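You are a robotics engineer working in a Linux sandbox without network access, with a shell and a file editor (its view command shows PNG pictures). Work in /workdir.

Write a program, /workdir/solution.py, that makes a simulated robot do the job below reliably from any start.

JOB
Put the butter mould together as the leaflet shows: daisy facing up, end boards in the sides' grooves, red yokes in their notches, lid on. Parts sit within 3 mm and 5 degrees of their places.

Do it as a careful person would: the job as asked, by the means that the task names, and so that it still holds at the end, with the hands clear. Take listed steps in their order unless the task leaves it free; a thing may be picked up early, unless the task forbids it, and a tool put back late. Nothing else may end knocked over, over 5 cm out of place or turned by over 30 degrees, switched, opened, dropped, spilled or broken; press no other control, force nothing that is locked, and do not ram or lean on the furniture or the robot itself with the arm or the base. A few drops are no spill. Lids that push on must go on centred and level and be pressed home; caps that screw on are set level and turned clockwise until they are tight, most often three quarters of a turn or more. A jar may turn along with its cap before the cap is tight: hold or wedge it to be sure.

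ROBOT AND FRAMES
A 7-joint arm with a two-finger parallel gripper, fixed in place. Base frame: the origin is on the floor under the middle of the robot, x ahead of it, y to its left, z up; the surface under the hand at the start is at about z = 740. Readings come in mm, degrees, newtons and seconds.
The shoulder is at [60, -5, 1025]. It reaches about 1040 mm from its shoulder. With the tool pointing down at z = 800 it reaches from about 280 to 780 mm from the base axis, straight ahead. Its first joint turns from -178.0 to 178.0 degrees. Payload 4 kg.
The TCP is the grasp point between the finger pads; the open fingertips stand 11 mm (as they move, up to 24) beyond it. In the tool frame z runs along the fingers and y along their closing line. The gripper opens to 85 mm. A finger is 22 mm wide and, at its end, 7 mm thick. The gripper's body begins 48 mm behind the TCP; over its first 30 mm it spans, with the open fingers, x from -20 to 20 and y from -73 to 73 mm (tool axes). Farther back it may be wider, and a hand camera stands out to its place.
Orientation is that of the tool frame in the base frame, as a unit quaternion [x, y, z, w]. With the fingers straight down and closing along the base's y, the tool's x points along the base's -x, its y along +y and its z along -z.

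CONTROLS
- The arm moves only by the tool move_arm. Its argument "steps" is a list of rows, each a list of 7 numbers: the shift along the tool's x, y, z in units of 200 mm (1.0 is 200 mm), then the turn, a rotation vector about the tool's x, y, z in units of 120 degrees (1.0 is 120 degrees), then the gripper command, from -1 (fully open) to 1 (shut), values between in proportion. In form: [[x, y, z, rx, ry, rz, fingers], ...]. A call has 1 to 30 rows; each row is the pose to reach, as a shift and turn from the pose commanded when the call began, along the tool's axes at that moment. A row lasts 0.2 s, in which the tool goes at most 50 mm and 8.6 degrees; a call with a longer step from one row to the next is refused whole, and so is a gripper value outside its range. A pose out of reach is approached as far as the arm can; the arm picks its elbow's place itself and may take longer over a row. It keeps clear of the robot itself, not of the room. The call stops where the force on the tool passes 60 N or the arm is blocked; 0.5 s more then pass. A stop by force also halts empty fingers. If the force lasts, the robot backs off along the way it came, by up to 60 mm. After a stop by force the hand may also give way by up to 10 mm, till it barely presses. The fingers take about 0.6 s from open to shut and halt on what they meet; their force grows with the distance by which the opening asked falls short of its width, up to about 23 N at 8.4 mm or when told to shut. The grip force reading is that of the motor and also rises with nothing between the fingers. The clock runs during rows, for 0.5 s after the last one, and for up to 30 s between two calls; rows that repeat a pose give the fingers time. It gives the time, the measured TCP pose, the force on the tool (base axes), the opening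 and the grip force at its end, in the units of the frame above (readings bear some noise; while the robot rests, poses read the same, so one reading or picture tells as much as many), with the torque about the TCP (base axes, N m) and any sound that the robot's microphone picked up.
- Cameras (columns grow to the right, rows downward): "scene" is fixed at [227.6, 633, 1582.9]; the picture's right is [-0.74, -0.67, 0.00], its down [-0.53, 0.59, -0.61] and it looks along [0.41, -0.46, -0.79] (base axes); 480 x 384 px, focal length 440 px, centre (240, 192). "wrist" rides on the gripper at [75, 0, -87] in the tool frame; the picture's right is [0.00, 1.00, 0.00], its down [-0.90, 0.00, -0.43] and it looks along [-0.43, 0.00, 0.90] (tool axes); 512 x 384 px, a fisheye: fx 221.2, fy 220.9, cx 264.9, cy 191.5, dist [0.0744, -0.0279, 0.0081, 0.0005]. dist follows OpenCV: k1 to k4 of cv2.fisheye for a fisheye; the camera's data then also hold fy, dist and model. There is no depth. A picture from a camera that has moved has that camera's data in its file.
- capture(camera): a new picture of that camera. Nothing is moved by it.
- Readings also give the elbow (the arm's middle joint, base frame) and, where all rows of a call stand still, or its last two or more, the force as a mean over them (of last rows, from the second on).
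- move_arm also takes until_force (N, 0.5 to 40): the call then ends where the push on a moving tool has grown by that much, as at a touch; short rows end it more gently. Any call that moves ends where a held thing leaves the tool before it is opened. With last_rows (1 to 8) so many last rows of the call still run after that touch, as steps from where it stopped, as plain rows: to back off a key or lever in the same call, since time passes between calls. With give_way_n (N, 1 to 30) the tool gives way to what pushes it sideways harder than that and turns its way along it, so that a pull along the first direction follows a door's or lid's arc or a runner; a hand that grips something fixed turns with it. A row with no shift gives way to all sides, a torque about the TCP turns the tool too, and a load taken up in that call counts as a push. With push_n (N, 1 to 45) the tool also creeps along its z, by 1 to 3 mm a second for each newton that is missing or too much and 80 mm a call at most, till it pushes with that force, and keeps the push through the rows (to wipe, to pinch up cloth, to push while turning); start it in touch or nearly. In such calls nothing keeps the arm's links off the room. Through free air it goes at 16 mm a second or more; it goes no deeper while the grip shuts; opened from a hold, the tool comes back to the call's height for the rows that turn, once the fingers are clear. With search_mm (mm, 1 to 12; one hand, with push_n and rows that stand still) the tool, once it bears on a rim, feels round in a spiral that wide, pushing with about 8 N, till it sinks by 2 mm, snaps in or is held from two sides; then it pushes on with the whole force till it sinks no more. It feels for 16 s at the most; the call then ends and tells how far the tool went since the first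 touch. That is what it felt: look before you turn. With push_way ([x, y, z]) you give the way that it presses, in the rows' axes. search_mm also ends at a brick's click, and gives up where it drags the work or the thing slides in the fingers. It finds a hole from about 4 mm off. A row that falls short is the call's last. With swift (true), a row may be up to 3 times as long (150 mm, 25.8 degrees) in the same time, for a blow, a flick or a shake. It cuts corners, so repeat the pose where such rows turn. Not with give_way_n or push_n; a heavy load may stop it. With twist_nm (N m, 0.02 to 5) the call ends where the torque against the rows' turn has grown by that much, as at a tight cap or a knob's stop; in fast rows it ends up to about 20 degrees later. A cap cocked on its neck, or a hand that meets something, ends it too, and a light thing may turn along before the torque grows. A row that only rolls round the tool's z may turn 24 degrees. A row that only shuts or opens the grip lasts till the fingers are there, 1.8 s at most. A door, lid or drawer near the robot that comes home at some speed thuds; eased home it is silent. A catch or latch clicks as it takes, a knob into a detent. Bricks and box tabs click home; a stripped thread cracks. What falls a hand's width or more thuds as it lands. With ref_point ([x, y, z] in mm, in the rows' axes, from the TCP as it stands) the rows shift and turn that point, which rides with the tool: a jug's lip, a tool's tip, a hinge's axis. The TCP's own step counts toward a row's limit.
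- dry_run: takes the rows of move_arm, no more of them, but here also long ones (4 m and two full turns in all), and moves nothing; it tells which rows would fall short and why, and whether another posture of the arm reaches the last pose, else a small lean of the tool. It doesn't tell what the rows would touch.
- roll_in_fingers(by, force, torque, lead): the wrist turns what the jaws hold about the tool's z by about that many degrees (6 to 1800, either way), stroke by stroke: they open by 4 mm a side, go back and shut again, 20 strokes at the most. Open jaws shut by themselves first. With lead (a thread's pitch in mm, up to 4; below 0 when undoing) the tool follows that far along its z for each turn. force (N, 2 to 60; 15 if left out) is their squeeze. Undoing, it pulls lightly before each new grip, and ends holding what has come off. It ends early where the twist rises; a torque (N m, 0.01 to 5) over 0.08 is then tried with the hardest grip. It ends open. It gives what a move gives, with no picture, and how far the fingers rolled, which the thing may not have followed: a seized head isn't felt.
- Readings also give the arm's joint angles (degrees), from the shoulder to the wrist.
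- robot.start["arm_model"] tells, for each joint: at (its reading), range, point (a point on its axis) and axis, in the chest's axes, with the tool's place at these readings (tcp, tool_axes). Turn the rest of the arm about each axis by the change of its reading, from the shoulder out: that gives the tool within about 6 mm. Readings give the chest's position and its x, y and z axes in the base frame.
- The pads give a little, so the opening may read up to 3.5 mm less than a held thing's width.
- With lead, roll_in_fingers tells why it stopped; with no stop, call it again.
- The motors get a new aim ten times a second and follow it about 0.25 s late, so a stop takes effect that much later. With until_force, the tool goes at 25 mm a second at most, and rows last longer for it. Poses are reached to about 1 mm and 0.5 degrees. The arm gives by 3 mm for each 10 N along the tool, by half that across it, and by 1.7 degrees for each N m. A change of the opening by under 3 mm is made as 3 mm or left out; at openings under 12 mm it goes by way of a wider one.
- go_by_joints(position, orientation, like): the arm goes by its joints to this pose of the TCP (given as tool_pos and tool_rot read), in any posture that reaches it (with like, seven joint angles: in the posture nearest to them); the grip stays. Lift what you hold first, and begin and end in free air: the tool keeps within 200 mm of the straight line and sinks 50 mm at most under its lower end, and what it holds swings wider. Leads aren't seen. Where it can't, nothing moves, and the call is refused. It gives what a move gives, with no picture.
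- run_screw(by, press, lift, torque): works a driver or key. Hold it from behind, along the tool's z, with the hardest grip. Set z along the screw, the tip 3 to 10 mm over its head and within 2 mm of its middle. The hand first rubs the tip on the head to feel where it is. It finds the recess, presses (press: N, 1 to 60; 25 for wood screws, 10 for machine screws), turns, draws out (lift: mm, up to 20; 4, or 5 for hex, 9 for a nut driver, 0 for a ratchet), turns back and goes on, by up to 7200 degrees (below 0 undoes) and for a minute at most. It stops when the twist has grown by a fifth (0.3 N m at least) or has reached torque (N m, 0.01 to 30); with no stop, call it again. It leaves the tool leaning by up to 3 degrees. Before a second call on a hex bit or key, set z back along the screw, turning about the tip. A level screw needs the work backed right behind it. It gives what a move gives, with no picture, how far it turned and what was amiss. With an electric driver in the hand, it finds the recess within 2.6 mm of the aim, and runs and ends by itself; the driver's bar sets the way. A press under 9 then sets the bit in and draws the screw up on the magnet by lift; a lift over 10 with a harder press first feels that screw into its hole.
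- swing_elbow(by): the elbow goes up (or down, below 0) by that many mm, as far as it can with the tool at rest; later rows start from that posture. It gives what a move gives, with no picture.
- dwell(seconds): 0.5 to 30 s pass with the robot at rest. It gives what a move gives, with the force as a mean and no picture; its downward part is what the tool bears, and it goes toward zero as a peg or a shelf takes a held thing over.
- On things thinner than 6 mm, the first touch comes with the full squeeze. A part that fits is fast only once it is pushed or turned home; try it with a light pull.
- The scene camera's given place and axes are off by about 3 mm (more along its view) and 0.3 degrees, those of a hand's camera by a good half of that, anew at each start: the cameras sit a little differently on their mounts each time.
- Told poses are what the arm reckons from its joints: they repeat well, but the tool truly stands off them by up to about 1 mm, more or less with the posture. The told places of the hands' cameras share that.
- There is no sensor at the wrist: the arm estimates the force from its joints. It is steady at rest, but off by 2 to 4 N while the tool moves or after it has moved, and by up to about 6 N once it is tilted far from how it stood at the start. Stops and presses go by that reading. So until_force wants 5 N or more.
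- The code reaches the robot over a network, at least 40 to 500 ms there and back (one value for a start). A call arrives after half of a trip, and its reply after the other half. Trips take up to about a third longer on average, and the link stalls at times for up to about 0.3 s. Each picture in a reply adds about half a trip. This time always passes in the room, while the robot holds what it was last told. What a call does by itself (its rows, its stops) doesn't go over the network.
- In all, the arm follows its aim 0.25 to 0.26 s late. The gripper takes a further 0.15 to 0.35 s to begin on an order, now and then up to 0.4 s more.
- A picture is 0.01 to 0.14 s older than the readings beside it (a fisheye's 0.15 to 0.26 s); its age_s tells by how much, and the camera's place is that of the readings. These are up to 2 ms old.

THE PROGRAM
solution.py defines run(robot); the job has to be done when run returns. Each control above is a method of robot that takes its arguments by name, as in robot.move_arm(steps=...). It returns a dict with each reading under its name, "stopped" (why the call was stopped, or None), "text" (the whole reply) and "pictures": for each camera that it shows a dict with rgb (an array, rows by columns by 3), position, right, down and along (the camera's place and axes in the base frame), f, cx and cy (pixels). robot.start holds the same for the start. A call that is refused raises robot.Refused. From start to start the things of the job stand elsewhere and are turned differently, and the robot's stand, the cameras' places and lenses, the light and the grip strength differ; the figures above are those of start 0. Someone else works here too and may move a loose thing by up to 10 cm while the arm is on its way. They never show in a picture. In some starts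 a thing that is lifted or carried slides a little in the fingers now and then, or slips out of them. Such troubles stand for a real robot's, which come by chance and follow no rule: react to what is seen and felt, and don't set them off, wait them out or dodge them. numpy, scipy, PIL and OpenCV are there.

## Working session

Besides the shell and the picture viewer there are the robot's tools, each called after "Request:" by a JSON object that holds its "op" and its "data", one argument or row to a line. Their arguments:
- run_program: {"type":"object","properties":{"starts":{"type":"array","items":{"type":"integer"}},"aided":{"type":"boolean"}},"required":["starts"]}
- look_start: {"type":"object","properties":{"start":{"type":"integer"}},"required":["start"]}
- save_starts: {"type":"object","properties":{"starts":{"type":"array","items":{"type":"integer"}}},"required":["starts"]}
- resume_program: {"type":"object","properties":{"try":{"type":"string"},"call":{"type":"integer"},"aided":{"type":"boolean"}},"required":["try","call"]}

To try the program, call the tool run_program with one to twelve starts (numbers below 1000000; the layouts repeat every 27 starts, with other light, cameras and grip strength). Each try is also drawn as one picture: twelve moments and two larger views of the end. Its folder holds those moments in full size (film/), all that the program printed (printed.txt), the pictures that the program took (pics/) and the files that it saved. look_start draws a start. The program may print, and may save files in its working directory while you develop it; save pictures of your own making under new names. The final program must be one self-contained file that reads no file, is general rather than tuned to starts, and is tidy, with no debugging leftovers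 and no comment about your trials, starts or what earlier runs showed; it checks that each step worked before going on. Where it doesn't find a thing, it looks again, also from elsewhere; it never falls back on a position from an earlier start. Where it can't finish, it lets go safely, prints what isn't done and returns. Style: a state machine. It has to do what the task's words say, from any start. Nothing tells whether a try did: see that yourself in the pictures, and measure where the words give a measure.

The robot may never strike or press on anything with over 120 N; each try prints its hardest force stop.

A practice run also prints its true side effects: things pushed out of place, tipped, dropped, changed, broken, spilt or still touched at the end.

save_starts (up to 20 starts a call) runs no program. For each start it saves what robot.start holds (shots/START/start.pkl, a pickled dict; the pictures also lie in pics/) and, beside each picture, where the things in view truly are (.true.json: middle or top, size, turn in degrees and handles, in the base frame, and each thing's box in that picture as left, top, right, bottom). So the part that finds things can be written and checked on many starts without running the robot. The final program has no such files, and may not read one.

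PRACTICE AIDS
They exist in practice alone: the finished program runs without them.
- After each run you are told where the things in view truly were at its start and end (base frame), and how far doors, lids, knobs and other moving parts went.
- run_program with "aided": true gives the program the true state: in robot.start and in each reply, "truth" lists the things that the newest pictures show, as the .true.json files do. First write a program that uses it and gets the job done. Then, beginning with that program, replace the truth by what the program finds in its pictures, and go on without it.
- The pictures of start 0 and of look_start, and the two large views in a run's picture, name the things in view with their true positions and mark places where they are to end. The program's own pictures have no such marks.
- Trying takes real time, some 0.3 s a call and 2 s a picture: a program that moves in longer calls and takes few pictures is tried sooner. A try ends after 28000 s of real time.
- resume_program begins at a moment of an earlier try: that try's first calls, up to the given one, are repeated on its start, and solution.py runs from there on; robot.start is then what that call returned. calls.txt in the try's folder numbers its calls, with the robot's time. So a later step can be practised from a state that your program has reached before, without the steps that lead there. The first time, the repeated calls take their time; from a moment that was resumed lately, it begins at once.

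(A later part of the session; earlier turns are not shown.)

View /workdir/tmp/o.png

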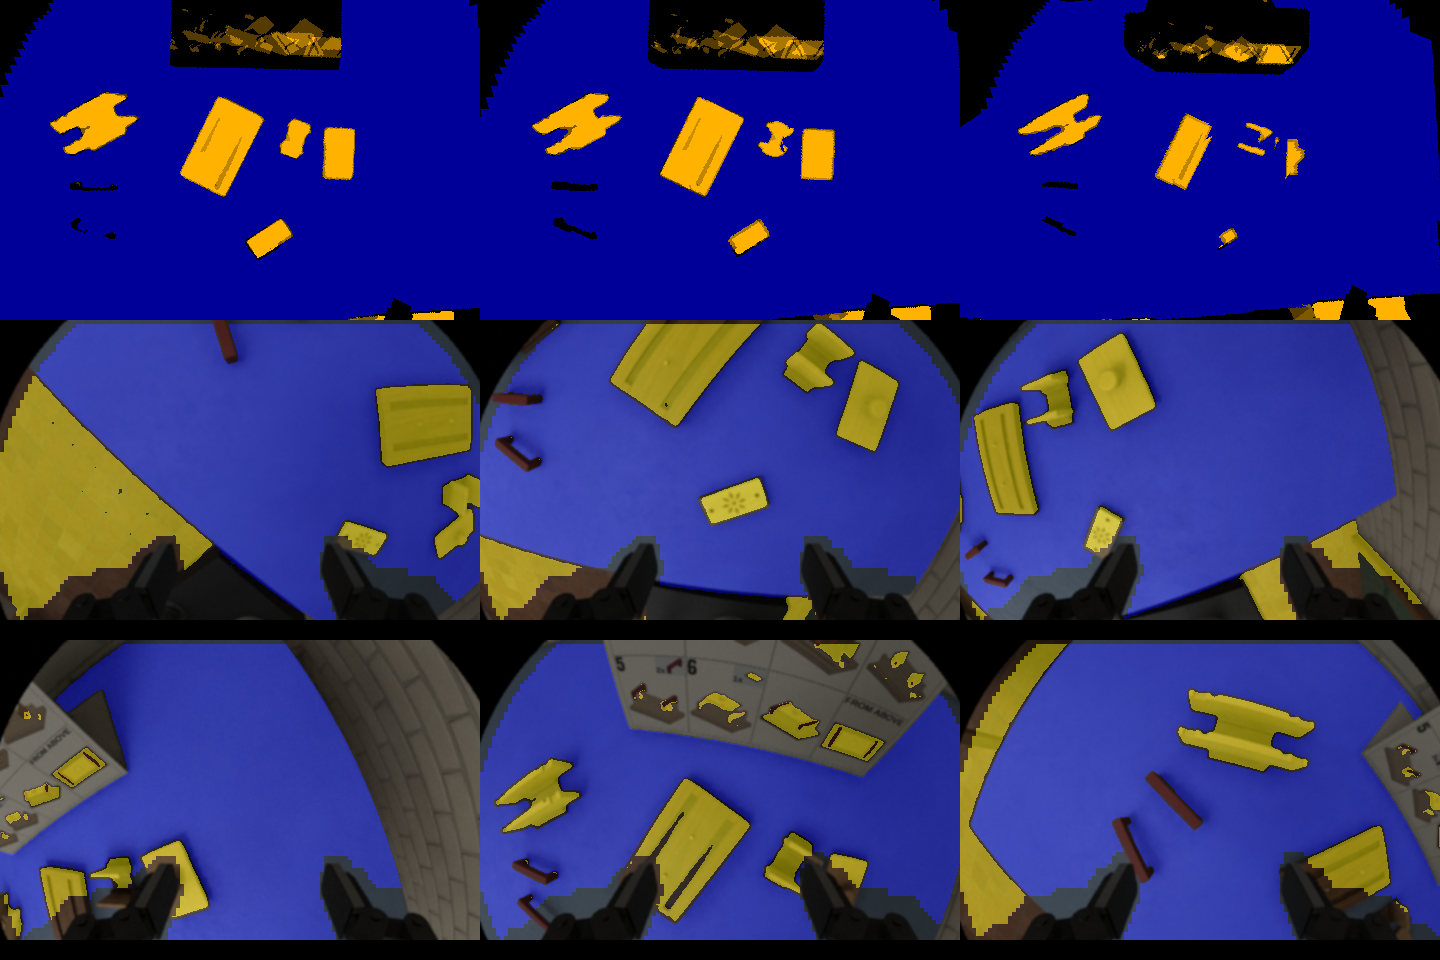

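```bash
cd /workdir && cat build.sh && wc src/*.py && cat src/a_geometry.py
```

```text
#!/bin/bash
# ./build.sh -> dev build with logging tail; ./build.sh final -> clean; ./build.sh hook.py -> dev + hook
cd /workdir
if [ "$1" = final ]; then cat src/[a-y]_*.py > solution.py; else cat src/[a-z]_*.py $1 > solution.py; fi
python3 -c "import solution"
  234  1213  9208 src/a_geometry.py
  347  2171 18407 src/b_vision.py
  132   792  6544 src/c_arm.py
  107   802  5977 src/d_plan.py
  306  1588 14293 src/e_job.py
   63   255  4089 src/z_tail.py
 1189  6821 58518 total
"""Assembles the butter mould: daisy plate, sides, end boards, yokes, lid.

The parts are found by their outlines against the table and measured by fitting their edges in the wrist
camera's pictures. Before a part goes in, it and the mould are measured in one and the same picture.
Lengths are in mm, angles in degrees, poses are 4 x 4 matrices in the base frame unless named otherwise.
"""
import itertools
from collections import namedtuple
from functools import cached_property

import cv2
import numpy as np
from numpy.linalg import inv, norm
from scipy.ndimage import minimum_filter1d
from scipy.spatial.transform import Rotation

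TABLE = 740.0


# ---------------------------------------------------------------- poses

def pose(position=(0, 0, 0), rotation=np.eye(3)):
    T = np.eye(4)
    T[:3, :3], T[:3, 3] = rotation, position
    return T


def shift(x=0.0, y=0.0, z=0.0):
    return pose((x, y, z))


def turn(axis, angle):
    return pose(rotation=Rotation.from_euler(axis, angle, degrees=True).as_matrix())


def from_vector(v):
    """The pose of a shift and a rotation vector."""
    return pose(v[:3], Rotation.from_rotvec(np.array(v[3:], float), degrees=True).as_matrix())


def to_vector(T):
    return np.r_[T[:3, 3], Rotation.from_matrix(T[:3, :3]).as_rotvec(degrees=True)]


def turn_about(point, rotation_vector):
    return pose(point) @ from_vector([0, 0, 0, *rotation_vector]) @ pose(-point)


def apply(T, points):
    return points @ T[:3, :3].T + T[:3, 3]


def unit(v):
    return v / np.maximum(norm(v, axis=-1, keepdims=True), 1e-9)


def wrap(angle):
    return (angle + 180.0) % 360.0 - 180.0


def heading(v):
    return np.degrees(np.arctan2(v[1], v[0]))


def angle_about(axis, a, b):
    return np.degrees(np.arctan2(np.cross(a, b) @ axis, a @ b))


def gap(A, B):
    """Distance and angle between two poses."""
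    v = to_vector(inv(A) @ B)
    return norm(v[:3]), norm(v[3:])


def levelled(T):
    """The nearest pose that has one of its axes plumb."""
    axis = T[:3, np.abs(T[2, :3]).argmax()]
    axis = axis * np.sign(axis[2])
    angle = np.degrees(np.arccos(min(axis[2], 1.0)))
    return turn_about(T[:3, 3], unit(np.cross(axis, [0, 0, 1])) * angle) @ T


DOWN = turn('y', 180)
HALF_TURN = turn('z', 180)


# ---------------------------------------------------------------- shapes

class Shape:
    """A solid made of boxes, with points spread along its edges.

    Rings (x, y, z, radius) are round edges on top faces; lumps are boxes that only hide and collide.
    """

    def __init__(self, boxes, bevel=0.0, rings=(), lumps=()):
        self.boxes = np.array(list(boxes) + list(lumps), float)
        self.low, self.high = self.boxes[:, :, 0].min(0), self.boxes[:, :, 1].max(0)
        self.middle = (self.low + self.high) / 2
        self.corners = np.array([c for box in self.boxes for c in itertools.product(*box)])
        self.bevel = bevel
        samples = list(self._straight_edges(np.array(boxes, float))) + list(self._round_edges(rings))
        self.points, self.along, self.face_a, self.face_b, self.convex, self.family = map(np.array, zip(*samples))

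    @staticmethod
    def _straight_edges(boxes):
        cuts = [np.unique(boxes[:, a]) for a in range(3)]
        solid = np.zeros([len(c) + 1 for c in cuts], bool)
        for box in boxes:
            solid[tuple(slice(*(np.searchsorted(c, span) + 1)) for c, span in zip(cuts, box))] = True
        for a, b, c in ((0, 1, 2), (1, 2, 0), (2, 0, 1)):
            ea, eb, ec = np.eye(3)[[a, b, c]]
            cells = solid.transpose(a, b, c)
            for j, k in np.ndindex(len(cuts[b]), len(cuts[c])):
                around = cells[1:-1, j:j + 2, k:k + 2]
                for _, run in itertools.groupby(range(len(around)), lambda i: around[i].tobytes()):
                    run = list(run)
                    quad = around[run[0]]
                    if quad.sum() % 2 == 0:
                        continue
                    convex = quad.sum() == 1
                    sign_b, sign_c = (1 - 2 * np.argwhere(quad == convex)[0]) * (1 if convex else -1)
                    first, last = cuts[a][run[0]] + 1.5, cuts[a][run[-1] + 1] - 1.5
                    for t in np.linspace(first, last, int(2.2 * np.sqrt(max(last - first, 0)))):
                        yield ea * t + eb * cuts[b][j] + ec * cuts[c][k], ea, eb * sign_b, ec * sign_c, convex, a

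    @staticmethod
    def _round_edges(rings):
        up = np.array([0.0, 0.0, 1.0])
        for x, y, z, radius in rings:
            for t in np.linspace(0, 2 * np.pi, 12, endpoint=False):
                out = np.array([np.cos(t), np.sin(t), 0])
                yield [x, y, z] + out * radius, np.cross(up, out), up, up, False, 3

    def edges_from(self, eye):
        """Where the rounded edges appear from the eye, and which of them are plain to see."""
        ray = unit(eye - self.points)
        a, b = (ray * self.face_a).sum(1), (ray * self.face_b).sum(1)
        outline = (a < 0) | (b < 0)
        grazing = unit(np.abs(b)[:, None] * self.face_a + np.abs(a)[:, None] * self.face_b)
        normal = np.where(outline[:, None], grazing, unit(self.face_a + self.face_b))
        points = self.points + (self.bevel * self.convex)[:, None] * (normal - self.face_a - self.face_b)
        return points, (np.maximum(a, b) > 0.08) & (self.convex | (self.family == 3))

    def hides(self, eye, points):
        way = eye - points
        way = np.where(np.abs(way) < 1e-6, 1e-6, way)[:, None]
        t0 = (self.boxes[:, :, 0] + 0.02 - points[:, None]) / way
        t1 = (self.boxes[:, :, 1] - 0.02 - points[:, None]) / way
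        enters, leaves = np.minimum(t0, t1).max(2), np.maximum(t0, t1).min(2)
        return ((leaves > np.maximum(enters, 0.002)) & (enters < 1)).any(1)

    def distance(self, points):
        """The least distance of the points from the solid, below 0 inside it."""
        out = np.maximum(self.boxes[:, :, 0] - points[:, None], points[:, None] - self.boxes[:, :, 1])
        return (norm(np.maximum(out, 0), axis=2) + np.minimum(out.max(2), 0)).min()

    @cached_property
    def skin(self):
        """Points spread over the boxes' surfaces."""
        points = []
        for box in self.boxes:
            grid = np.array(list(itertools.product(*(np.linspace(a, b, int((b - a) / 14) + 2) for a, b in box))))
            points.append(grid[((grid == box[:, 0]) | (grid == box[:, 1])).any(1)])
        return np.vstack(points)


def blocks(x, y, z):
    """Boxes mirrored in x and y: a number is a half size, a pair is a span on either side."""
    def spans(s):
        return [(-s, s)] if np.isscalar(s) else [s, (-s[1], -s[0])]
    return [(a, b, z) for a in spans(x) for b in spans(y)]


def stand_shape(length, width, pitch, slot):
    rails = [(pitch - slot - 7.5, pitch - slot), (pitch + slot, pitch + slot + 7.5)]
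    return Shape(blocks(length, width, (0, 6)) + [b for rail in rails for b in blocks(length, rail, (6, 16))])


BASE = Shape(blocks(110, 65, (4, 16)) + blocks(110, 27.25, (16, 24)) + blocks(110, (40.8, 65), (16, 24))
             + blocks((95.8, 110), 65, (16, 24)), 0.3, lumps=blocks((37, 43), 3, (24, 31)) + blocks(95, 50, (0, 4)))
DAISY = Shape(blocks(52.5, 26.75, (0, 14)), 0.1, rings=[(x, 0, 14, 4) for x in (-40, 40)])
SIDE = Shape([((-69.3, 69.3), (-6, 1), (0, 60))] + blocks(53.4, 6, (0, 60)) + blocks((62.75, 69.3), 6, (0, 60))
             + blocks((69.3, 86.8), 6, (0, 54)) + blocks((86.8, 95), 6, (0, 60)), 0.4)
END = Shape(blocks(31.9, 4, (0, 51)), 1.3)
YOKE = Shape(blocks(54, 7.95, (25.9, 42)) + blocks((40.9, 54), 7.95, (0, 25.9)), 1.7)
LID = Shape(blocks(64, 40, (12, 20)), 1.5,
            lumps=blocks(53, 27, (0, 12)) + blocks(9, 9, (20, 32)) + blocks(15, 15, (32, 48)))
WIDE_STAND = stand_shape(50, 50, 30, 7)
NARROW_STAND = stand_shape(25, 47.5, 27.5, 5)


def fingertip(opening):
    """How far the fingertips stand beyond the TCP."""
    return np.sqrt(56.8 ** 2 - (opening / 2 - 5.4) ** 2) - 32.4


_GRIPPERS = {}


def gripper_shape(opening):
    """Fingers, links and body in the tool frame."""
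    half = round(opening) / 2
    if half not in _GRIPPERS:
        tip = fingertip(2 * half)
        _GRIPPERS[half] = Shape(
            blocks(11, (half, half + 7), (tip - 38, tip)),
            lumps=blocks(8, (half + 7, half + 14), (tip - 44, tip - 9))
            + blocks(19, (half, half + 18), (-56, tip - 39))
            + blocks(16, (half + 18, min(half + 40, 75)), (-56, tip - 43)) + blocks(22, 73, (-90, -56)))
    return _GRIPPERS[half]


CAMERA_BODY = Shape([((55, 105), (-24, 24), (-125, -76))])


class Part:
    """A thing on the table, and the stand or base that it sits in."""

    def __init__(self, name, shape, holder=None, place=np.eye(4)):
        self.name, self.shape, self.holder, self.pose = name, shape, holder, place.copy()
        self.floor = TABLE + place[2, 3]
        self.found = self.foot_hidden = False

    @property
    def settled(self):
        """Its pose, made level and set on its floor."""
        T = levelled(self.pose)
        return shift(z=self.floor - apply(T, self.shape.corners)[:, 2].min()) @ T

    @property
    def middle(self):
        return apply(self.pose, self.shape.middle)


# notes (dev only)
geometry (mm): table z 740; base on 3mm feet, top 763, slots |y| 27.25..40.75, |x|<95.8, depth ~9; pegs x=+-40 to 771
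side 190x12x60 grooves x 53.4..62.7 on +y face (floor y=1), notch 69.3..86.8 depth 6; stands floor 5.5; yoke inner 40.9 bar 26..42
daisy 105x53.6x13.6 holes r4 at +-40; lid plate z 12..19.3, plug below, knob to 48. clearance ~0.75 each side. pixel centre = c-0.5
arm Kinova gen3: j7 = yaw-az+180 (forbidden yaw~az), wrist 309.5 above TCP, reach 731 from (60,0,1025)
```

```bash
cd /workdir && cat src/b_vision.py
```

```text
# ---------------------------------------------------------------- seeing

class View:
    """One picture of the wrist camera."""

    def __init__(self, picture, tool, opening, mount):
        axes = np.array([picture['right'], picture['down'], picture['along']]).T
        self.told = pose(picture['position'], Rotation.from_matrix(axes).as_matrix())
        self.pose = self.told @ mount
        self.tool, self.opening = tool, opening
        self.focal = np.array([picture['f'], picture['fy']])
        self.centre = np.array([picture['cx'], picture['cy']]) - 0.5
        self.lens = np.r_[np.asarray(picture['dist'])[::-1], 1.0]
        image = cv2.GaussianBlur(picture['rgb'].astype(np.float32), (0, 0), 0.6)
        self.image = image * np.float32(np.clip(115 / np.median(image[20:200, 100:420]), 0.6, 2.5))

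    def project(self, points):
        q = (points - self.pose[:3, 3]) @ self.pose[:3, :3]
        r = np.maximum(np.hypot(q[..., 0], q[..., 1]), 1e-9)
        angle = np.minimum(np.arctan2(r, q[..., 2]), 1.5)
        return q[..., :2] * (angle * np.polyval(self.lens, angle ** 2) / r)[..., None] * self.focal + self.centre

    @cached_property
    def clear(self):
        """The pixels that show the room: not the gripper, nor the rim of the lens."""
        height, width = self.image.shape[:2]
        grid = np.stack(np.meshgrid(np.arange(1.5, width, 4), np.arange(1.5, height, 4)), -1)
        q = (grid.reshape(-1, 2) - self.centre) / self.focal
        table = np.linspace(0, 1.5, 100)
        angle = np.interp(norm(q, axis=1), table * np.polyval(self.lens, table ** 2), table)
        camera = inv(self.tool) @ self.pose
        far = apply(camera, 300 * np.c_[unit(q) * np.sin(angle)[:, None], np.cos(angle)])
        hidden = gripper_shape(self.opening).hides(camera[:3, 3], far) | (norm(q, axis=1) > 1.17)
        hidden = cv2.resize(hidden.reshape(grid.shape[:2]).astype(np.uint8), (width, height),
                            interpolation=cv2.INTER_NEAREST)
        return cv2.dilate(hidden, np.ones((9, 9)), borderValue=1) == 0

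    def pixel(self, uv):
        height, width = self.image.shape[:2]
        whole = np.rint(uv).astype(int)
        return whole[..., 1].clip(0, height - 1), whole[..., 0].clip(0, width - 1)

    @cached_property
    def colours(self):
        """Per pixel: whether it is usable, shows the blue table, shows wood, shows red paint."""
        r, g, b = cv2.GaussianBlur(self.image, (0, 0), 0.6).transpose(2, 0, 1)
        warmth = (r - b) / (r + g + b + 15)
        redness = (r - g) / np.maximum(g - b, 5)
        warm = warmth > 0.13
        masks = [self.clear, warmth < -0.01, warm & (redness < 4), warm & (redness > 3)]
        return np.dstack(masks) & self.clear[..., None]

    @staticmethod
    def contrast(step):
        """The strength of a colour step; a change of hue counts for more than one of shade."""
        return np.sqrt(step.mean(-1) ** 2 + 6 * step.var(-1))

    @cached_property
    def edge_maps(self):
        """Edge strength from 0 to 1 across each of eight directions: sharp, and widened."""
        du, dv = (cv2.Sobel(self.image, cv2.CV_32F, a, 1 - a, scale=0.25) for a in (1, 0))
        angles = np.arange(8, dtype=np.float32) * np.float32(np.pi / 8)
        across = np.array([self.contrast(du * np.cos(a) + dv * np.sin(a)) for a in angles])
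        across = np.maximum(across - np.roll(across, 4, 0), 0)
        sharp = across / (across + 15)
        return sharp, np.array([cv2.blur(cv2.dilate(m, np.ones((3, 3))), (3, 3)) for m in sharp])

    def find_edges(self, uv, normal, reach):
        """Offset along the normal and strength of the likeliest edge within reach of each pixel."""
        t = np.arange(-reach - 1, reach + 1.01, 0.5)
        line = uv[:, None] + t[:, None] * normal[:, None]
        aside = (normal[:, ::-1] * [1, -1])[:, None]
        profile = sum(cv2.remap(self.image, (line + k * aside).astype(np.float32), None, cv2.INTER_CUBIC,
                                borderMode=cv2.BORDER_REPLICATE) for k in (-1, 0, 1)) / 3
        strength = self.contrast(profile[:, 2:] - profile[:, :-2])
        before, here, after, t = strength[:, :-2], strength[:, 1:-1], strength[:, 2:], t[2:-2]
        score = ((here >= before) & (here > after)) * here * np.exp(-(t / reach) ** 2)
        best = np.arange(len(uv)), score.argmax(1)
        a, b, c = before[best], here[best], after[best]
        found = score[best] > 0
        return np.where(found, t[best[1]] + 0.25 * (c - a) / np.maximum(2 * b - a - c, 1e-6), reach), b * found


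Edges = namedtuple('Edges', 'points uv normal slope family')


class Body:
    """Parts that are fitted as one rigid thing; spread is how far its frame may be off, per axis."""

    def __init__(self, parts, spread, frame=None, prior=None):
        self.parts, self.spread = parts, np.array(spread, float)
        self.frame = parts[0].pose if frame is None else frame
        self.prior = self.frame if prior is None else prior

    def move_to(self, frame):
        for part in self.parts:
            part.pose = from_vector(to_vector(frame @ inv(self.frame) @ part.pose))
        self.frame = frame


class Scene:
    """What is known of the things on the table, and the means to measure them in pictures."""

    def __init__(self):
        self.base, self.daisy, self.lid = Part('base', BASE), Part('daisy plate', DAISY), Part('lid', LID)
        wide, narrow = Part('wide stand', WIDE_STAND), Part('narrow stand', NARROW_STAND)
        self.sides = [Part('side', SIDE, wide, shift(0, y, 6)) for y in (-30, 30)]
        self.ends = [Part('end board', END, narrow, shift(0, y, 6)) for y in (-27.5, 27.5)]
        self.yokes = [Part('yoke', YOKE) for _ in range(2)]
        self.parts = [self.base, wide, *self.sides, self.lid, self.daisy, narrow, *self.ends, *self.yokes]
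        self.mount = np.eye(4)
        self.backdrop = None
        self.random = np.random.default_rng(0)

    def group(self, root):
        return [root] + [p for p in self.parts if p.holder is root]

    def edges(self, parts, view):
        """The parts' edge points that the view should show."""
        eye = view.pose[:3, 3]
        rows = []
        for part in parts:
            shape = part.shape
            points, plain = shape.edges_from(apply(inv(part.pose), eye))
            plain &= (shape.points[:, 2] > 1) | (not part.foot_hidden)
            rows.append((apply(part.pose, points[plain]), apply(part.pose, shape.points[plain]),
                         shape.along[plain] @ part.pose[:3, :3].T, shape.family[plain]))
        points, corners, along, family = map(np.concatenate, zip(*rows))
        uv = view.project(points)
        seen = view.clear[view.pixel(uv)] & (corners[:, 2] > TABLE + 1.2)
        for other in self.parts:
            if other.found or other in parts:
                back = inv(other.pose)
                seen[seen] = ~other.shape.hides(apply(back, eye), apply(back, corners[seen]))
        points, uv = points[seen], uv[seen]
        jacobian = np.stack([view.project(points + e * 0.1) - uv for e in np.eye(3)], 2) * 10
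        normal = unit(np.einsum('nij,nj->ni', jacobian, along[seen]))[:, ::-1] * [1, -1]
        return Edges(points, uv, normal, np.einsum('ni,nij->nj', normal, jacobian), family[seen])

    @staticmethod
    def weights(family):
        """Weights that keep the few short edges from being outvoted by the long ones."""
        w = np.maximum(np.bincount(family)[family], 10) ** -0.5
        return w / w.sum()

    def support(self, parts, views, within=1.0, family=None):
        """The share of the parts' edge points, or of one family of them, that have an edge in the pictures."""
        hits, families = [], []
        for view in views:
            e = self.edges(parts, view)
            if len(e.uv):
                offset, strength = view.find_edges(e.uv, e.normal, within + 0.5)
                hits.extend((np.abs(offset) < within) & (strength > 7))
                families.extend(e.family)
        if len(hits) < 10:
            return 0.0
        weights = self.weights(np.array(families)) * [family in (None, f) for f in families]
        return float(weights @ hits / max(weights.sum(), 1e-9))

    def search(self, body, views, span):
        """Moves the body to the pose within the span that lies best on the pictures' edges."""
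        span = np.array(span, float)
        sights = [(view, e) for view in views for e in [self.edges(body.parts, view)] if len(e.uv) >= 10]
        if not sights:
            return

        def scores(moves, level):
            turns = Rotation.from_rotvec(moves[:, 3:], degrees=True).as_matrix().transpose(0, 2, 1)
            total = 0
            for view, e in sights:
                some = slice(None, None, len(e.uv) // 150 + 1)
                points = apply(inv(body.frame), e.points[some]) @ turns + moves[:, None, :3]
                direction = np.rint(heading(e.normal[some].T) / 22.5).astype(int) % 8
                rows, columns = view.pixel(view.project(apply(body.frame, points)))
                total = total + view.edge_maps[level][direction, rows, columns] @ self.weights(e.family[some])
            return total / len(sights) - 0.01 * norm(moves / np.maximum(span, 1e-6), axis=1)

        moves = self.random.uniform(-1, 1, (3000, 6)) * span * self.random.uniform(0.2, 1, (3000, 1)) ** 0.5
        for keep, scale, level in ((30, 0.12, 1), (20, 0.05, 1), (10, 0.02, 0)):
            best = moves[np.argsort(-scores(moves, level))[:keep]]
            moves = np.vstack([best, best.repeat(30, 0) + self.random.normal(0, scale, (keep * 30, 6)) * span])
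        body.move_to(body.frame @ from_vector(moves[scores(moves, 0).argmax()]))

    def refine(self, bodies, views, reaches=(2.5, 2, 1.5, 1.5), calibrate=False):
        """Least-squares fit of the bodies to the edges, and on request of the camera's mount as well."""
        def rates(frame, e):
            slope = e.slope @ frame[:3, :3]
            return np.c_[slope, np.radians(np.cross(apply(inv(frame), e.points), slope))]

        n = len(bodies)
        wobble = np.zeros((len(views), 6))
        slack = np.array([[2.5] * 3 + [0.25] * 3] + [[0.35] * 3 + [0.04] * 3] * len(views))
        stiffness = np.vstack([[b.spread for b in bodies], slack * (1 if calibrate else 1e-4)]).ravel() ** -2.0
        for reach in reaches:
            strain = np.vstack([[to_vector(inv(b.prior) @ b.frame) for b in bodies],
                                to_vector(self.mount) * calibrate, wobble]).ravel()
            H, g = np.diag(stiffness), -stiffness * strain
            for (i, body), (j, view) in itertools.product(enumerate(bodies), enumerate(views)):
                e = self.edges(body.parts, view)
                if len(e.uv) < 5:
                    continue
                offset, strength = view.find_edges(e.uv, e.normal, reach)
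                w = 4 * np.clip((strength - 4) / 15, 0, 1) / (1 + (offset / (0.4 * reach)) ** 2) ** 2
                by_camera = -rates(view.pose, e)
                A = np.c_[rates(body.frame, e), by_camera, by_camera]
                at = (6 * np.array([[i], [n], [n + 1 + j]]) + np.arange(6)).ravel()
                H[np.ix_(at, at)] += A.T @ (A * w[:, None])
                g[at] += A.T @ (w * offset)
            step = np.linalg.solve(H, g).reshape(-1, 6)
            for body, move in zip(bodies, step):
                body.move_to(body.frame @ from_vector(move))
            if calibrate:
                self.mount = self.mount @ from_vector(step[n])
                wobble += step[n + 1:]
                for view, move in zip(views, wobble):
                    view.pose = view.told @ from_vector(move) @ self.mount

    def fit_resting(self, parts, views, span=5.0):
        """Measures parts that rest level near their known place; gives their support."""
        frame = pose(parts[0].middle)
        prior = parts[0].settled @ inv(parts[0].pose) @ frame
        body = Body(parts, (span, span, 0.4, 0.1, 0.1, span), frame, prior)
        self.search(body, views, (span, span, 0, 0, 0, span))
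        self.refine([body], views)
        return self.support(parts, views)

    def face_grooves(self, side, views):
        """Turns the side's model so that its grooves lie where its top edge shows dark gaps."""
        spots = np.array([(x + dx, 3.6, 60) for x in (-58, 58) for dx in (-2, 0, 2)])
        vote = 0.0
        for view in views:
            front, back = (view.pixel(view.project(apply(side.pose, spots * [1, s, 1]))) for s in (1, -1))
            darker = (view.image[back][:, 0] - view.image[front][:, 0]) * (view.clear[front] & view.clear[back])
            vote += darker.sum() / norm(view.pose[:3, 3] - side.middle) ** 4
        if vote < 0:
            side.pose = side.pose @ HALF_TURN

    def clearance(self, points, skip=()):
        """The least distance of the points from the things on the table and from the backdrop."""
        least = self.backdrop.distance(points)
        low, high = points.min(0), points.max(0)
        for part in self.parts:
            away = norm(part.middle - np.clip(part.middle, low, high)) - norm(part.shape.high - part.shape.middle)
            if part.found and part not in skip and away < min(least, 40):
                least = min(least, part.shape.distance(apply(inv(part.pose), points)))
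        return min(least, 40)


class Carving:
    """Level slices of the space over the table, carved by where the views see bare table."""

    CELL = 2.5
    XS, YS = np.arange(200, 1000, CELL), np.arange(-580, 740, CELL)
    HEIGHTS = (5, 12, 20, 35, 48)

    def __init__(self, views):
        self.grid = np.stack(np.meshgrid(self.XS, self.YS, [TABLE], indexing='ij'), -1)[:, :, 0]
        self.free, self.wood, self.red = [], [], []
        for height in self.HEIGHTS:
            votes = sum(v.colours[v.pixel(v.project(self.grid + [0, 0, height]))].astype(np.float32) for v in views)
            seen, table, wood, red = votes.transpose(2, 0, 1)
            self.free.append(np.minimum(table, 1))
            self.wood.append(wood / np.maximum(seen, 1) * (table == 0))
            self.red.append(red / np.maximum(seen, 1) * (table == 0))

    def section(self, solids, height, origin, size):
        """The cells that the posed shapes fill at that height over the table, or at any height."""
        image = np.zeros(size, np.uint8)
        for shape, T in solids:
            for box in shape.boxes:
                corners = apply(T, np.array(list(itertools.product(*box))))
                if height is None or corners[:, 2].min() - 1 <= TABLE + height <= corners[:, 2].max():
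                    cells = np.rint((corners[:, :2] - origin)[:, ::-1] / self.CELL * 16).astype(np.int32)
                    cv2.fillConvexPoly(image, cv2.convexHull(cells), 1, shift=4)
        return image

    def footprint(self, parts, margin):
        image = self.section([(p.shape, p.pose) for p in parts], None, self.grid[0, 0, :2], self.grid.shape[:2])
        return self.grown(image, margin) > 0

    @staticmethod
    def grown(image, cells):
        return cv2.dilate(image, cv2.getStructuringElement(cv2.MORPH_ELLIPSE, (2 * cells + 1,) * 2))

    def candidates(self, solids, known, count=3):
        """The likeliest shifts and turns on the table for these posed shapes, away from the known parts."""
        half = int(max(norm(apply(T, s.skin)[:, :2], axis=1).max() for s, T in solids) / self.CELL) + 7
        origin, size = np.full(2, -half * self.CELL), (2 * half + 1,) * 2
        vacant = ~self.footprint(known, 1)
        filled = [m * vacant for m in (self.red if solids[0][0] is YOKE else self.wood)]
        best, best_yaw = np.full(vacant.shape, -1.0), np.zeros(vacant.shape)
        for yaw in range(0, 180, 6):
            turned = [(s, turn('z', yaw) @ T) for s, T in solids]
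            inside = around = inside_area = around_area = 0
            for height, full, free in zip(self.HEIGHTS, filled, self.free):
                cut = self.section(turned, height, origin, size)
                if cut.any():
                    ring = self.grown(cut, 5) - self.grown(cut, 1)
                    inside = inside + cv2.filter2D(full, -1, np.float32(cut), borderType=cv2.BORDER_CONSTANT)
                    around = around + cv2.filter2D(free, -1, np.float32(ring), borderType=cv2.BORDER_CONSTANT)
                    inside_area, around_area = inside_area + int(cut.sum()), around_area + int(ring.sum())
            score = inside / inside_area * around / around_area
            best_yaw[score > best] = yaw
            best = np.maximum(best, score)
        for _ in range(count):
            i, j = np.unravel_index(best.argmax(), best.shape)
            if best[i, j] < 0.2:
                return
            yield shift(self.XS[i], self.YS[j]) @ turn('z', best_yaw[i, j])
            best[max(i - 8, 0):i + 9, max(j - 8, 0):j + 9] = -1


class Backdrop:
    """Whatever stands beyond the bare table, such as the leaflet, taken as a steep slope."""

    def __init__(self, carving, parts):
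        bare = cv2.morphologyEx(carving.free[0], cv2.MORPH_OPEN, np.ones((3, 3))) > 0
        bare |= carving.footprint(parts, 8)
        self.foot = minimum_filter1d((bare * Carving.XS[:, None]).max(0), 13)

    def distance(self, points):
        ahead = np.interp(points[:, 1], Carving.YS, self.foot) - points[:, 0]
        return (0.83 * ahead + 0.55 * (points[:, 2] - TABLE)).min()


def nearest_views(views, point, count=3):
    showing = [v for v in views if v.clear[v.pixel(v.project(point))]]
    return sorted(showing, key=lambda v: norm(v.pose[:3, 3] - point))[:count]


def locate(scene, root, views, carving):
    """Looks all over the table for a thing, with what it holds; gives the best support reached."""
    parts = scene.group(root)
    within = [inv(root.pose) @ p.pose for p in parts]
    solids = [(p.shape, shift(z=TABLE) @ T) for p, T in zip(parts, within)]
    best, best_poses = 0.0, [p.pose for p in parts]
    for move in carving.candidates(solids, [p for p in scene.parts if p.found]):
        for part, (_, T) in zip(parts, solids):
            part.pose = move @ T
        support = scene.fit_resting(parts, nearest_views(views, root.middle), 8)
        if support > best:
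            best, best_poses = support, [p.pose for p in parts]
    for part, T in zip(parts, best_poses):
        part.pose = T
    return best
```

```bash
cd /workdir && cat src/c_arm.py src/d_plan.py
```

```text
# ---------------------------------------------------------------- the arm

class Trouble(Exception):
    """A step did not go as it should."""


class Kinematics:
    """The arm with its elbow up, as the start's arm model describes it."""

    def __init__(self, start):
        model = start['arm_model']
        points = np.array(model['point'])
        self.shoulder = np.array(start['chest position']) + [points[0, 0], points[0, 1], points[1, 2]]
        self.upper, self.fore = norm(points[3] - points[1]), norm(points[5] - points[3])
        self.hand = norm(np.array(model['tcp']) - points[5])

    def to_wrist(self, tool):
        return tool[:3, 3] - self.hand * tool[:3, 2] - self.shoulder

    def spare(self, tool):
        """How much farther the arm could stretch."""
        return self.upper + self.fore - norm(self.to_wrist(tool))

    def joints(self, tool):
        wrist, a, b = self.to_wrist(tool), self.upper, self.fore
        bend = np.arccos(np.clip((wrist @ wrist - a * a - b * b) / (2 * a * b), -1, 1))
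        lean = np.arccos(unit(wrist)[2]) - np.arctan2(b * np.sin(bend), a + b * np.cos(bend))
        out, across, up = turn('z', heading(wrist))[:3, :3].T
        forearm = out * np.sin(lean + bend) + up * np.cos(lean + bend)
        hinge = unit(np.cross(forearm, tool[:3, 2]))
        return np.array([heading(wrist), np.degrees(lean), 0, np.degrees(bend), angle_about(-forearm, across, hinge),
                         angle_about(hinge, forearm, tool[:3, 2]), angle_about(-tool[:3, 2], -hinge, tool[:3, 1])])

    def strain(self, tool):
        """A cost that rises as the joints near their limits."""
        q = np.abs(self.joints(tool))
        return float((np.maximum(q[3:] - [128, 100, 100, 115], 0) ** 3 / np.array([6, 25, 7, 25]) ** 3).sum())

    def within_reach(self, tool, pivot=None, axis=None, most=60.0, spare=10.0):
        """The pose leant about the pivot by just as much as the arm needs to reach it."""
        pivot = tool[:3, 3] if pivot is None else pivot
        inward = unit(np.cross(self.to_wrist(tool), [0, 0, 1]))
        axis = inward if axis is None else axis * np.sign(axis @ inward)
        leant, angle = tool, 0.0
        while self.spare(leant) < spare - 0.1 and angle < most:
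            angle = min(most, angle + max(np.degrees((spare - self.spare(leant)) / self.hand), 0.05))
            leant = turn_about(pivot, axis * angle) @ tool
        return leant

    def arc(self, start, goal, roll_now, height, bow):
        """Poses that rise to the height, swing round the shoulder and come down, within the wrist's range."""
        def describe(tool):
            place = tool[:3, 3] - self.shoulder
            yaw = heading(tool[:3, 1]) - 90
            tilt = to_vector(turn('z', -yaw) @ tool @ DOWN)[3:]
            return np.r_[heading(place), norm(place[:2]), tool[2, 3], yaw - heading(place), tilt]

        a, b = describe(start), describe(goal)
        roll = self.joints(goal)[6] - roll_now
        b[3] = a[3] + roll + wrap(b[3] - a[3] - roll)
        over_a, over_b = a.copy(), b.copy()
        over_a[2], over_b[2] = max(a[2], height), max(b[2], height)
        way = over_b - over_a
        length = norm([np.radians(way[0]) * max(a[1], b[1]), abs(way[1]) + 2 * bow, way[2]])
        rows = int(max(length / 28, np.hypot(way[0] + way[3], norm(way[4:])) / 5)) + 2
        states = [a + (over_a - a) * t for t in eased(over_a[2] - a[2], 20)]
        states += [over_a + way * t - np.eye(7)[1] * bow * np.sin(np.pi * t) for t in eased(rows, 1)]
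        states += [over_b + (b - over_b) * t for t in eased(over_b[2] - b[2], 20)]
        spare = min(10.0, self.spare(start), self.spare(goal))
        foot = shift(*self.shoulder[:2])
        return [self.within_reach(foot @ turn('z', s[0]) @ shift(s[1], 0, s[2]) @ turn('z', s[3])
                                  @ from_vector([0, 0, 0, *s[4:]]) @ DOWN, spare=spare) for s in states]


def eased(length, step):
    """Fractions of a way of that length, about a step apart, which start and end gently."""
    n = int(np.ceil(length / step))
    return (1 - np.cos(np.pi * np.arange(1, n + 1) / max(n, 1))) / 2


class Arm:
    """Sends poses to the robot and keeps account of the pose that it was last told."""

    def __init__(self, robot):
        self.robot, self.reading = robot, robot.start
        self.aim, self.fingers = self.pose, -1.0

    @property
    def pose(self):
        return pose(self.reading['tool_pos'], Rotation.from_quat(self.reading['tool_rot']).as_matrix())

    @property
    def opening(self):
        return float(np.clip(self.reading['gripper_width'], 0, 85))

    def follow(self, poses, touching=False, **options):
        """Goes through the poses; tells whether the robot went all the way."""
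        rows, last = [], self.aim
        for goal in poses:
            step = to_vector(inv(last) @ goal)
            n = int(max(norm(step[:3]) / 48, norm(step[3:]) / 8.2)) + 1
            rows += [last @ from_vector(step * (i + 1) / n) for i in range(n)]
            last = goal
        while rows:
            steps = np.array([to_vector(inv(self.aim) @ row) for row in rows[:30]])
            n = int(np.cumprod(norm(steps[:, 3:], axis=1) < 170).sum())
            scaled = np.c_[steps[:n, :3] / 200, steps[:n, 3:] / 120, np.full(n, self.fingers)]
            self.reading = self.robot.move_arm(steps=scaled.tolist(), **options)
            self.aim, rows = rows[n - 1], rows[n:]
            error = to_vector(inv(self.aim) @ self.pose)
            if self.reading['stopped'] or norm(error[:3]) > (12 if touching else 4) or norm(error[3:]) > 3:
                self.aim = self.pose
                return False
            if not touching:
                self.aim = self.aim @ from_vector(0.3 * error)
        return True

    def line(self, goal, step=15.0, **options):
        way = to_vector(inv(self.aim) @ goal)
        n = int(max(norm(way[:3]) / step, norm(way[3:]) / 4)) + 1
        return self.follow([self.aim @ from_vector(way * min(i + 1, n) / n) for i in range(n + 1)], **options)

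    def set_fingers(self, opening):
        self.fingers = float(np.clip(1 - opening / 42.5, -1, 1))
        self.follow([self.aim], touching=True)

    def take_posture(self, goal, joints):
        self.reading = self.robot.go_by_joints(position=goal[:3, 3].tolist(), like=joints.tolist(),
                                               orientation=Rotation.from_matrix(goal[:3, :3]).as_quat().tolist())
        self.aim = goal if gap(goal, self.pose)[0] < 2 else self.pose


# ---------------------------------------------------------------- planning

# width: between the fingers; low: how far down the fingers reach, from the part's foot; offsets and yaws: the
# grips to choose from; seats: x, y, z and turn on the base; gates: the heights over its seat at which the part
# can catch on a rim; roll: by how much it may lean on its way in.
Kind = namedtuple('Kind', 'width low offsets yaws seats gates roll')
KINDS = {
    DAISY: Kind(53.5, 2, (0,), (0, 180), [(0, 0, 24, 0)], (7,), 3),
    SIDE: Kind(12, 33, (0, 18, -18, 36, -36), (0, 180), [(0, -34, 16, 0), (0, 34, 16, 180)], (8,), 6),
    END: Kind(8, 22, (0,), (0, 180), [(-58, 0, 24, 90), (58, 0, 24, 90)], (52, 14), 4),
    YOKE: Kind(16, 32.5, (0,), (0, 180), [(-78, 0, 44, 90), (78, 0, 44, 90)], (26, 6), 9),
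    LID: Kind(30, 25, (0,), range(0, 360, 30), [(0, 0, 64, 0)], (12,), 3),
}
HOVER = 12.0
PAD = np.array([(x, 0, z) for x in np.linspace(-11, 11, 12) for z in np.linspace(-36, 0, 25)])

Plan = namedtuple('Plan', 'cost part seat flip grip opening')


def grips(shape):
    """Tool poses in the part's frame, each with a cost; a lean above 0 raises the camera."""
    kind = KINDS[shape]
    for offset, yaw, lean in itertools.product(kind.offsets, kind.yaws, (0, 8, -8, 16, -16, 24, -24, 32, 40)):
        tip = shift(z=kind.low + 11 * np.sin(np.radians(abs(lean)))) @ turn('y', lean) @ DOWN
        pad = apply(tip, PAD)
        centred = shift(-pad[pad[:, 2] < shape.high[2], 0].mean())
        cost = (lean / (25 if lean > 0 else 14)) ** 2 + (offset / 25) ** 2 + 0.5 * abs(np.sin(np.radians(yaw)))
        yield cost, shift(offset) @ turn('z', yaw) @ centred @ tip @ shift(z=-fingertip(kind.width))


class Planner:
    """Chooses which part goes to which seat, and how it is held."""

    def __init__(self, scene, kinematics):
        self.scene, self.kinematics = scene, kinematics

    def seat_pose(self, shape, seat, flip=0):
        """Where a part belongs, going by where the parts that take it actually sit."""
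        scene, (x, y, z, yaw) = self.scene, seat
        sides, ends = ([inv(scene.base.pose) @ p.pose for p in parts if p.holder is scene.base]
                       for parts in (scene.sides, scene.ends))
        if shape in (END, YOKE) and len(sides) == 2:
            a, b = sorted((apply(T, np.array([x * T[0, 0], 0, 57])) for T in sides), key=lambda p: p[1])
            (x, y, _), yaw = (a + b) / 2, heading(b - a)
        elif shape is LID and len(sides) == len(ends) == 2:
            x = np.mean([apply(T, np.array([0, 0, 51]))[0] for T in ends])
            y = np.mean([apply(T, np.array([0, 0, 60]))[1] for T in sides])
        return scene.base.pose @ shift(x, y, z) @ turn('z', yaw + flip)

    def tool_for(self, shape, place, grip, pivot_height, most, spare=4.0):
        """The tool's pose with the part at that place, rolled about the part's length if the reach needs it."""
        pivot = apply(place, np.array([0, 0, pivot_height]))
        return self.kinematics.within_reach(place @ grip, pivot, place[:3, 0], most, spare)

    def tool_to_pick(self, part, grip, spare=4.0):
        return self.tool_for(part.shape, part.pose, grip, 5, 7, spare)

    def tool_to_seat(self, shape, seat_pose, grip, height, spare=4.0):
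        kind = KINDS[shape]
        pivot_height = 26 if shape is YOKE else max(kind.gates[0] - height, 0) / 2
        return self.tool_for(shape, seat_pose @ shift(z=height), grip, pivot_height, kind.roll, spare)

    def room(self, tool, opening, part, grip=None):
        """The clearance of the hand, and of the part if it is held with that grip."""
        points = [gripper_shape(opening).skin, CAMERA_BODY.skin]
        if grip is not None:
            points.append(apply(inv(grip), part.shape.skin))
        return self.scene.clearance(apply(tool, np.vstack(points)), [part])

    def reach_cost(self, tool, level):
        lacking = max(7.5 - self.kinematics.spare(tool), 0)
        return (self.kinematics.strain(tool) + 1.5 * gap(tool, level)[1] + 2 * lacking
                + max(25 - self.kinematics.spare(tool), 0) / 30)

    def seat_cost(self, part, seat_pose, grip):
        kind = KINDS[part.shape]
        return max(self.reach_cost(self.tool_to_seat(part.shape, seat_pose, grip, height, 7.5),
                                   seat_pose @ shift(z=height) @ grip) for height in (0, kind.gates[0] + 3))

    def best_for(self, part, seat, held=None):
        kind = KINDS[part.shape]
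        options = []
        for cost, grip in grips(part.shape) if held is None else [(0, held)]:
            if held is None:
                cost += self.reach_cost(self.tool_to_pick(part, grip, 7.5), part.pose @ grip)
            for flip in (0,) if part.shape is SIDE else (0, 180):
                options.append((cost + self.seat_cost(part, self.seat_pose(part.shape, seat, flip), grip), flip, grip))
        best = None
        for cost, flip, grip in sorted(options, key=lambda option: option[0]):
            if best and cost >= best.cost:
                break
            seated = self.tool_to_seat(part.shape, self.seat_pose(part.shape, seat, flip), grip, 0)
            cost += 3 * max(0.5 - self.room(seated, kind.width + 6, part), 0)
            for opening, extra in ((kind.width + 16, 0), (kind.width + 7, 1)):
                room = self.room(self.tool_to_pick(part, grip), opening, part) if held is None else 9
                plan = Plan(cost + extra + 3 * max(3 - room, 0), part, seat, flip, grip, opening)
                if best is None or plan.cost < best.cost:
                    best = plan
        return best

    def choose(self, parts, seats):
        """The easiest move of the best way to share the parts out among the seats."""
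        ways = [[self.best_for(part, seat) for part, seat in zip(parts, order)]
                for order in itertools.permutations(seats)]
        return min(min(ways, key=lambda way: sum(plan.cost for plan in way)), key=lambda plan: plan.cost)
```

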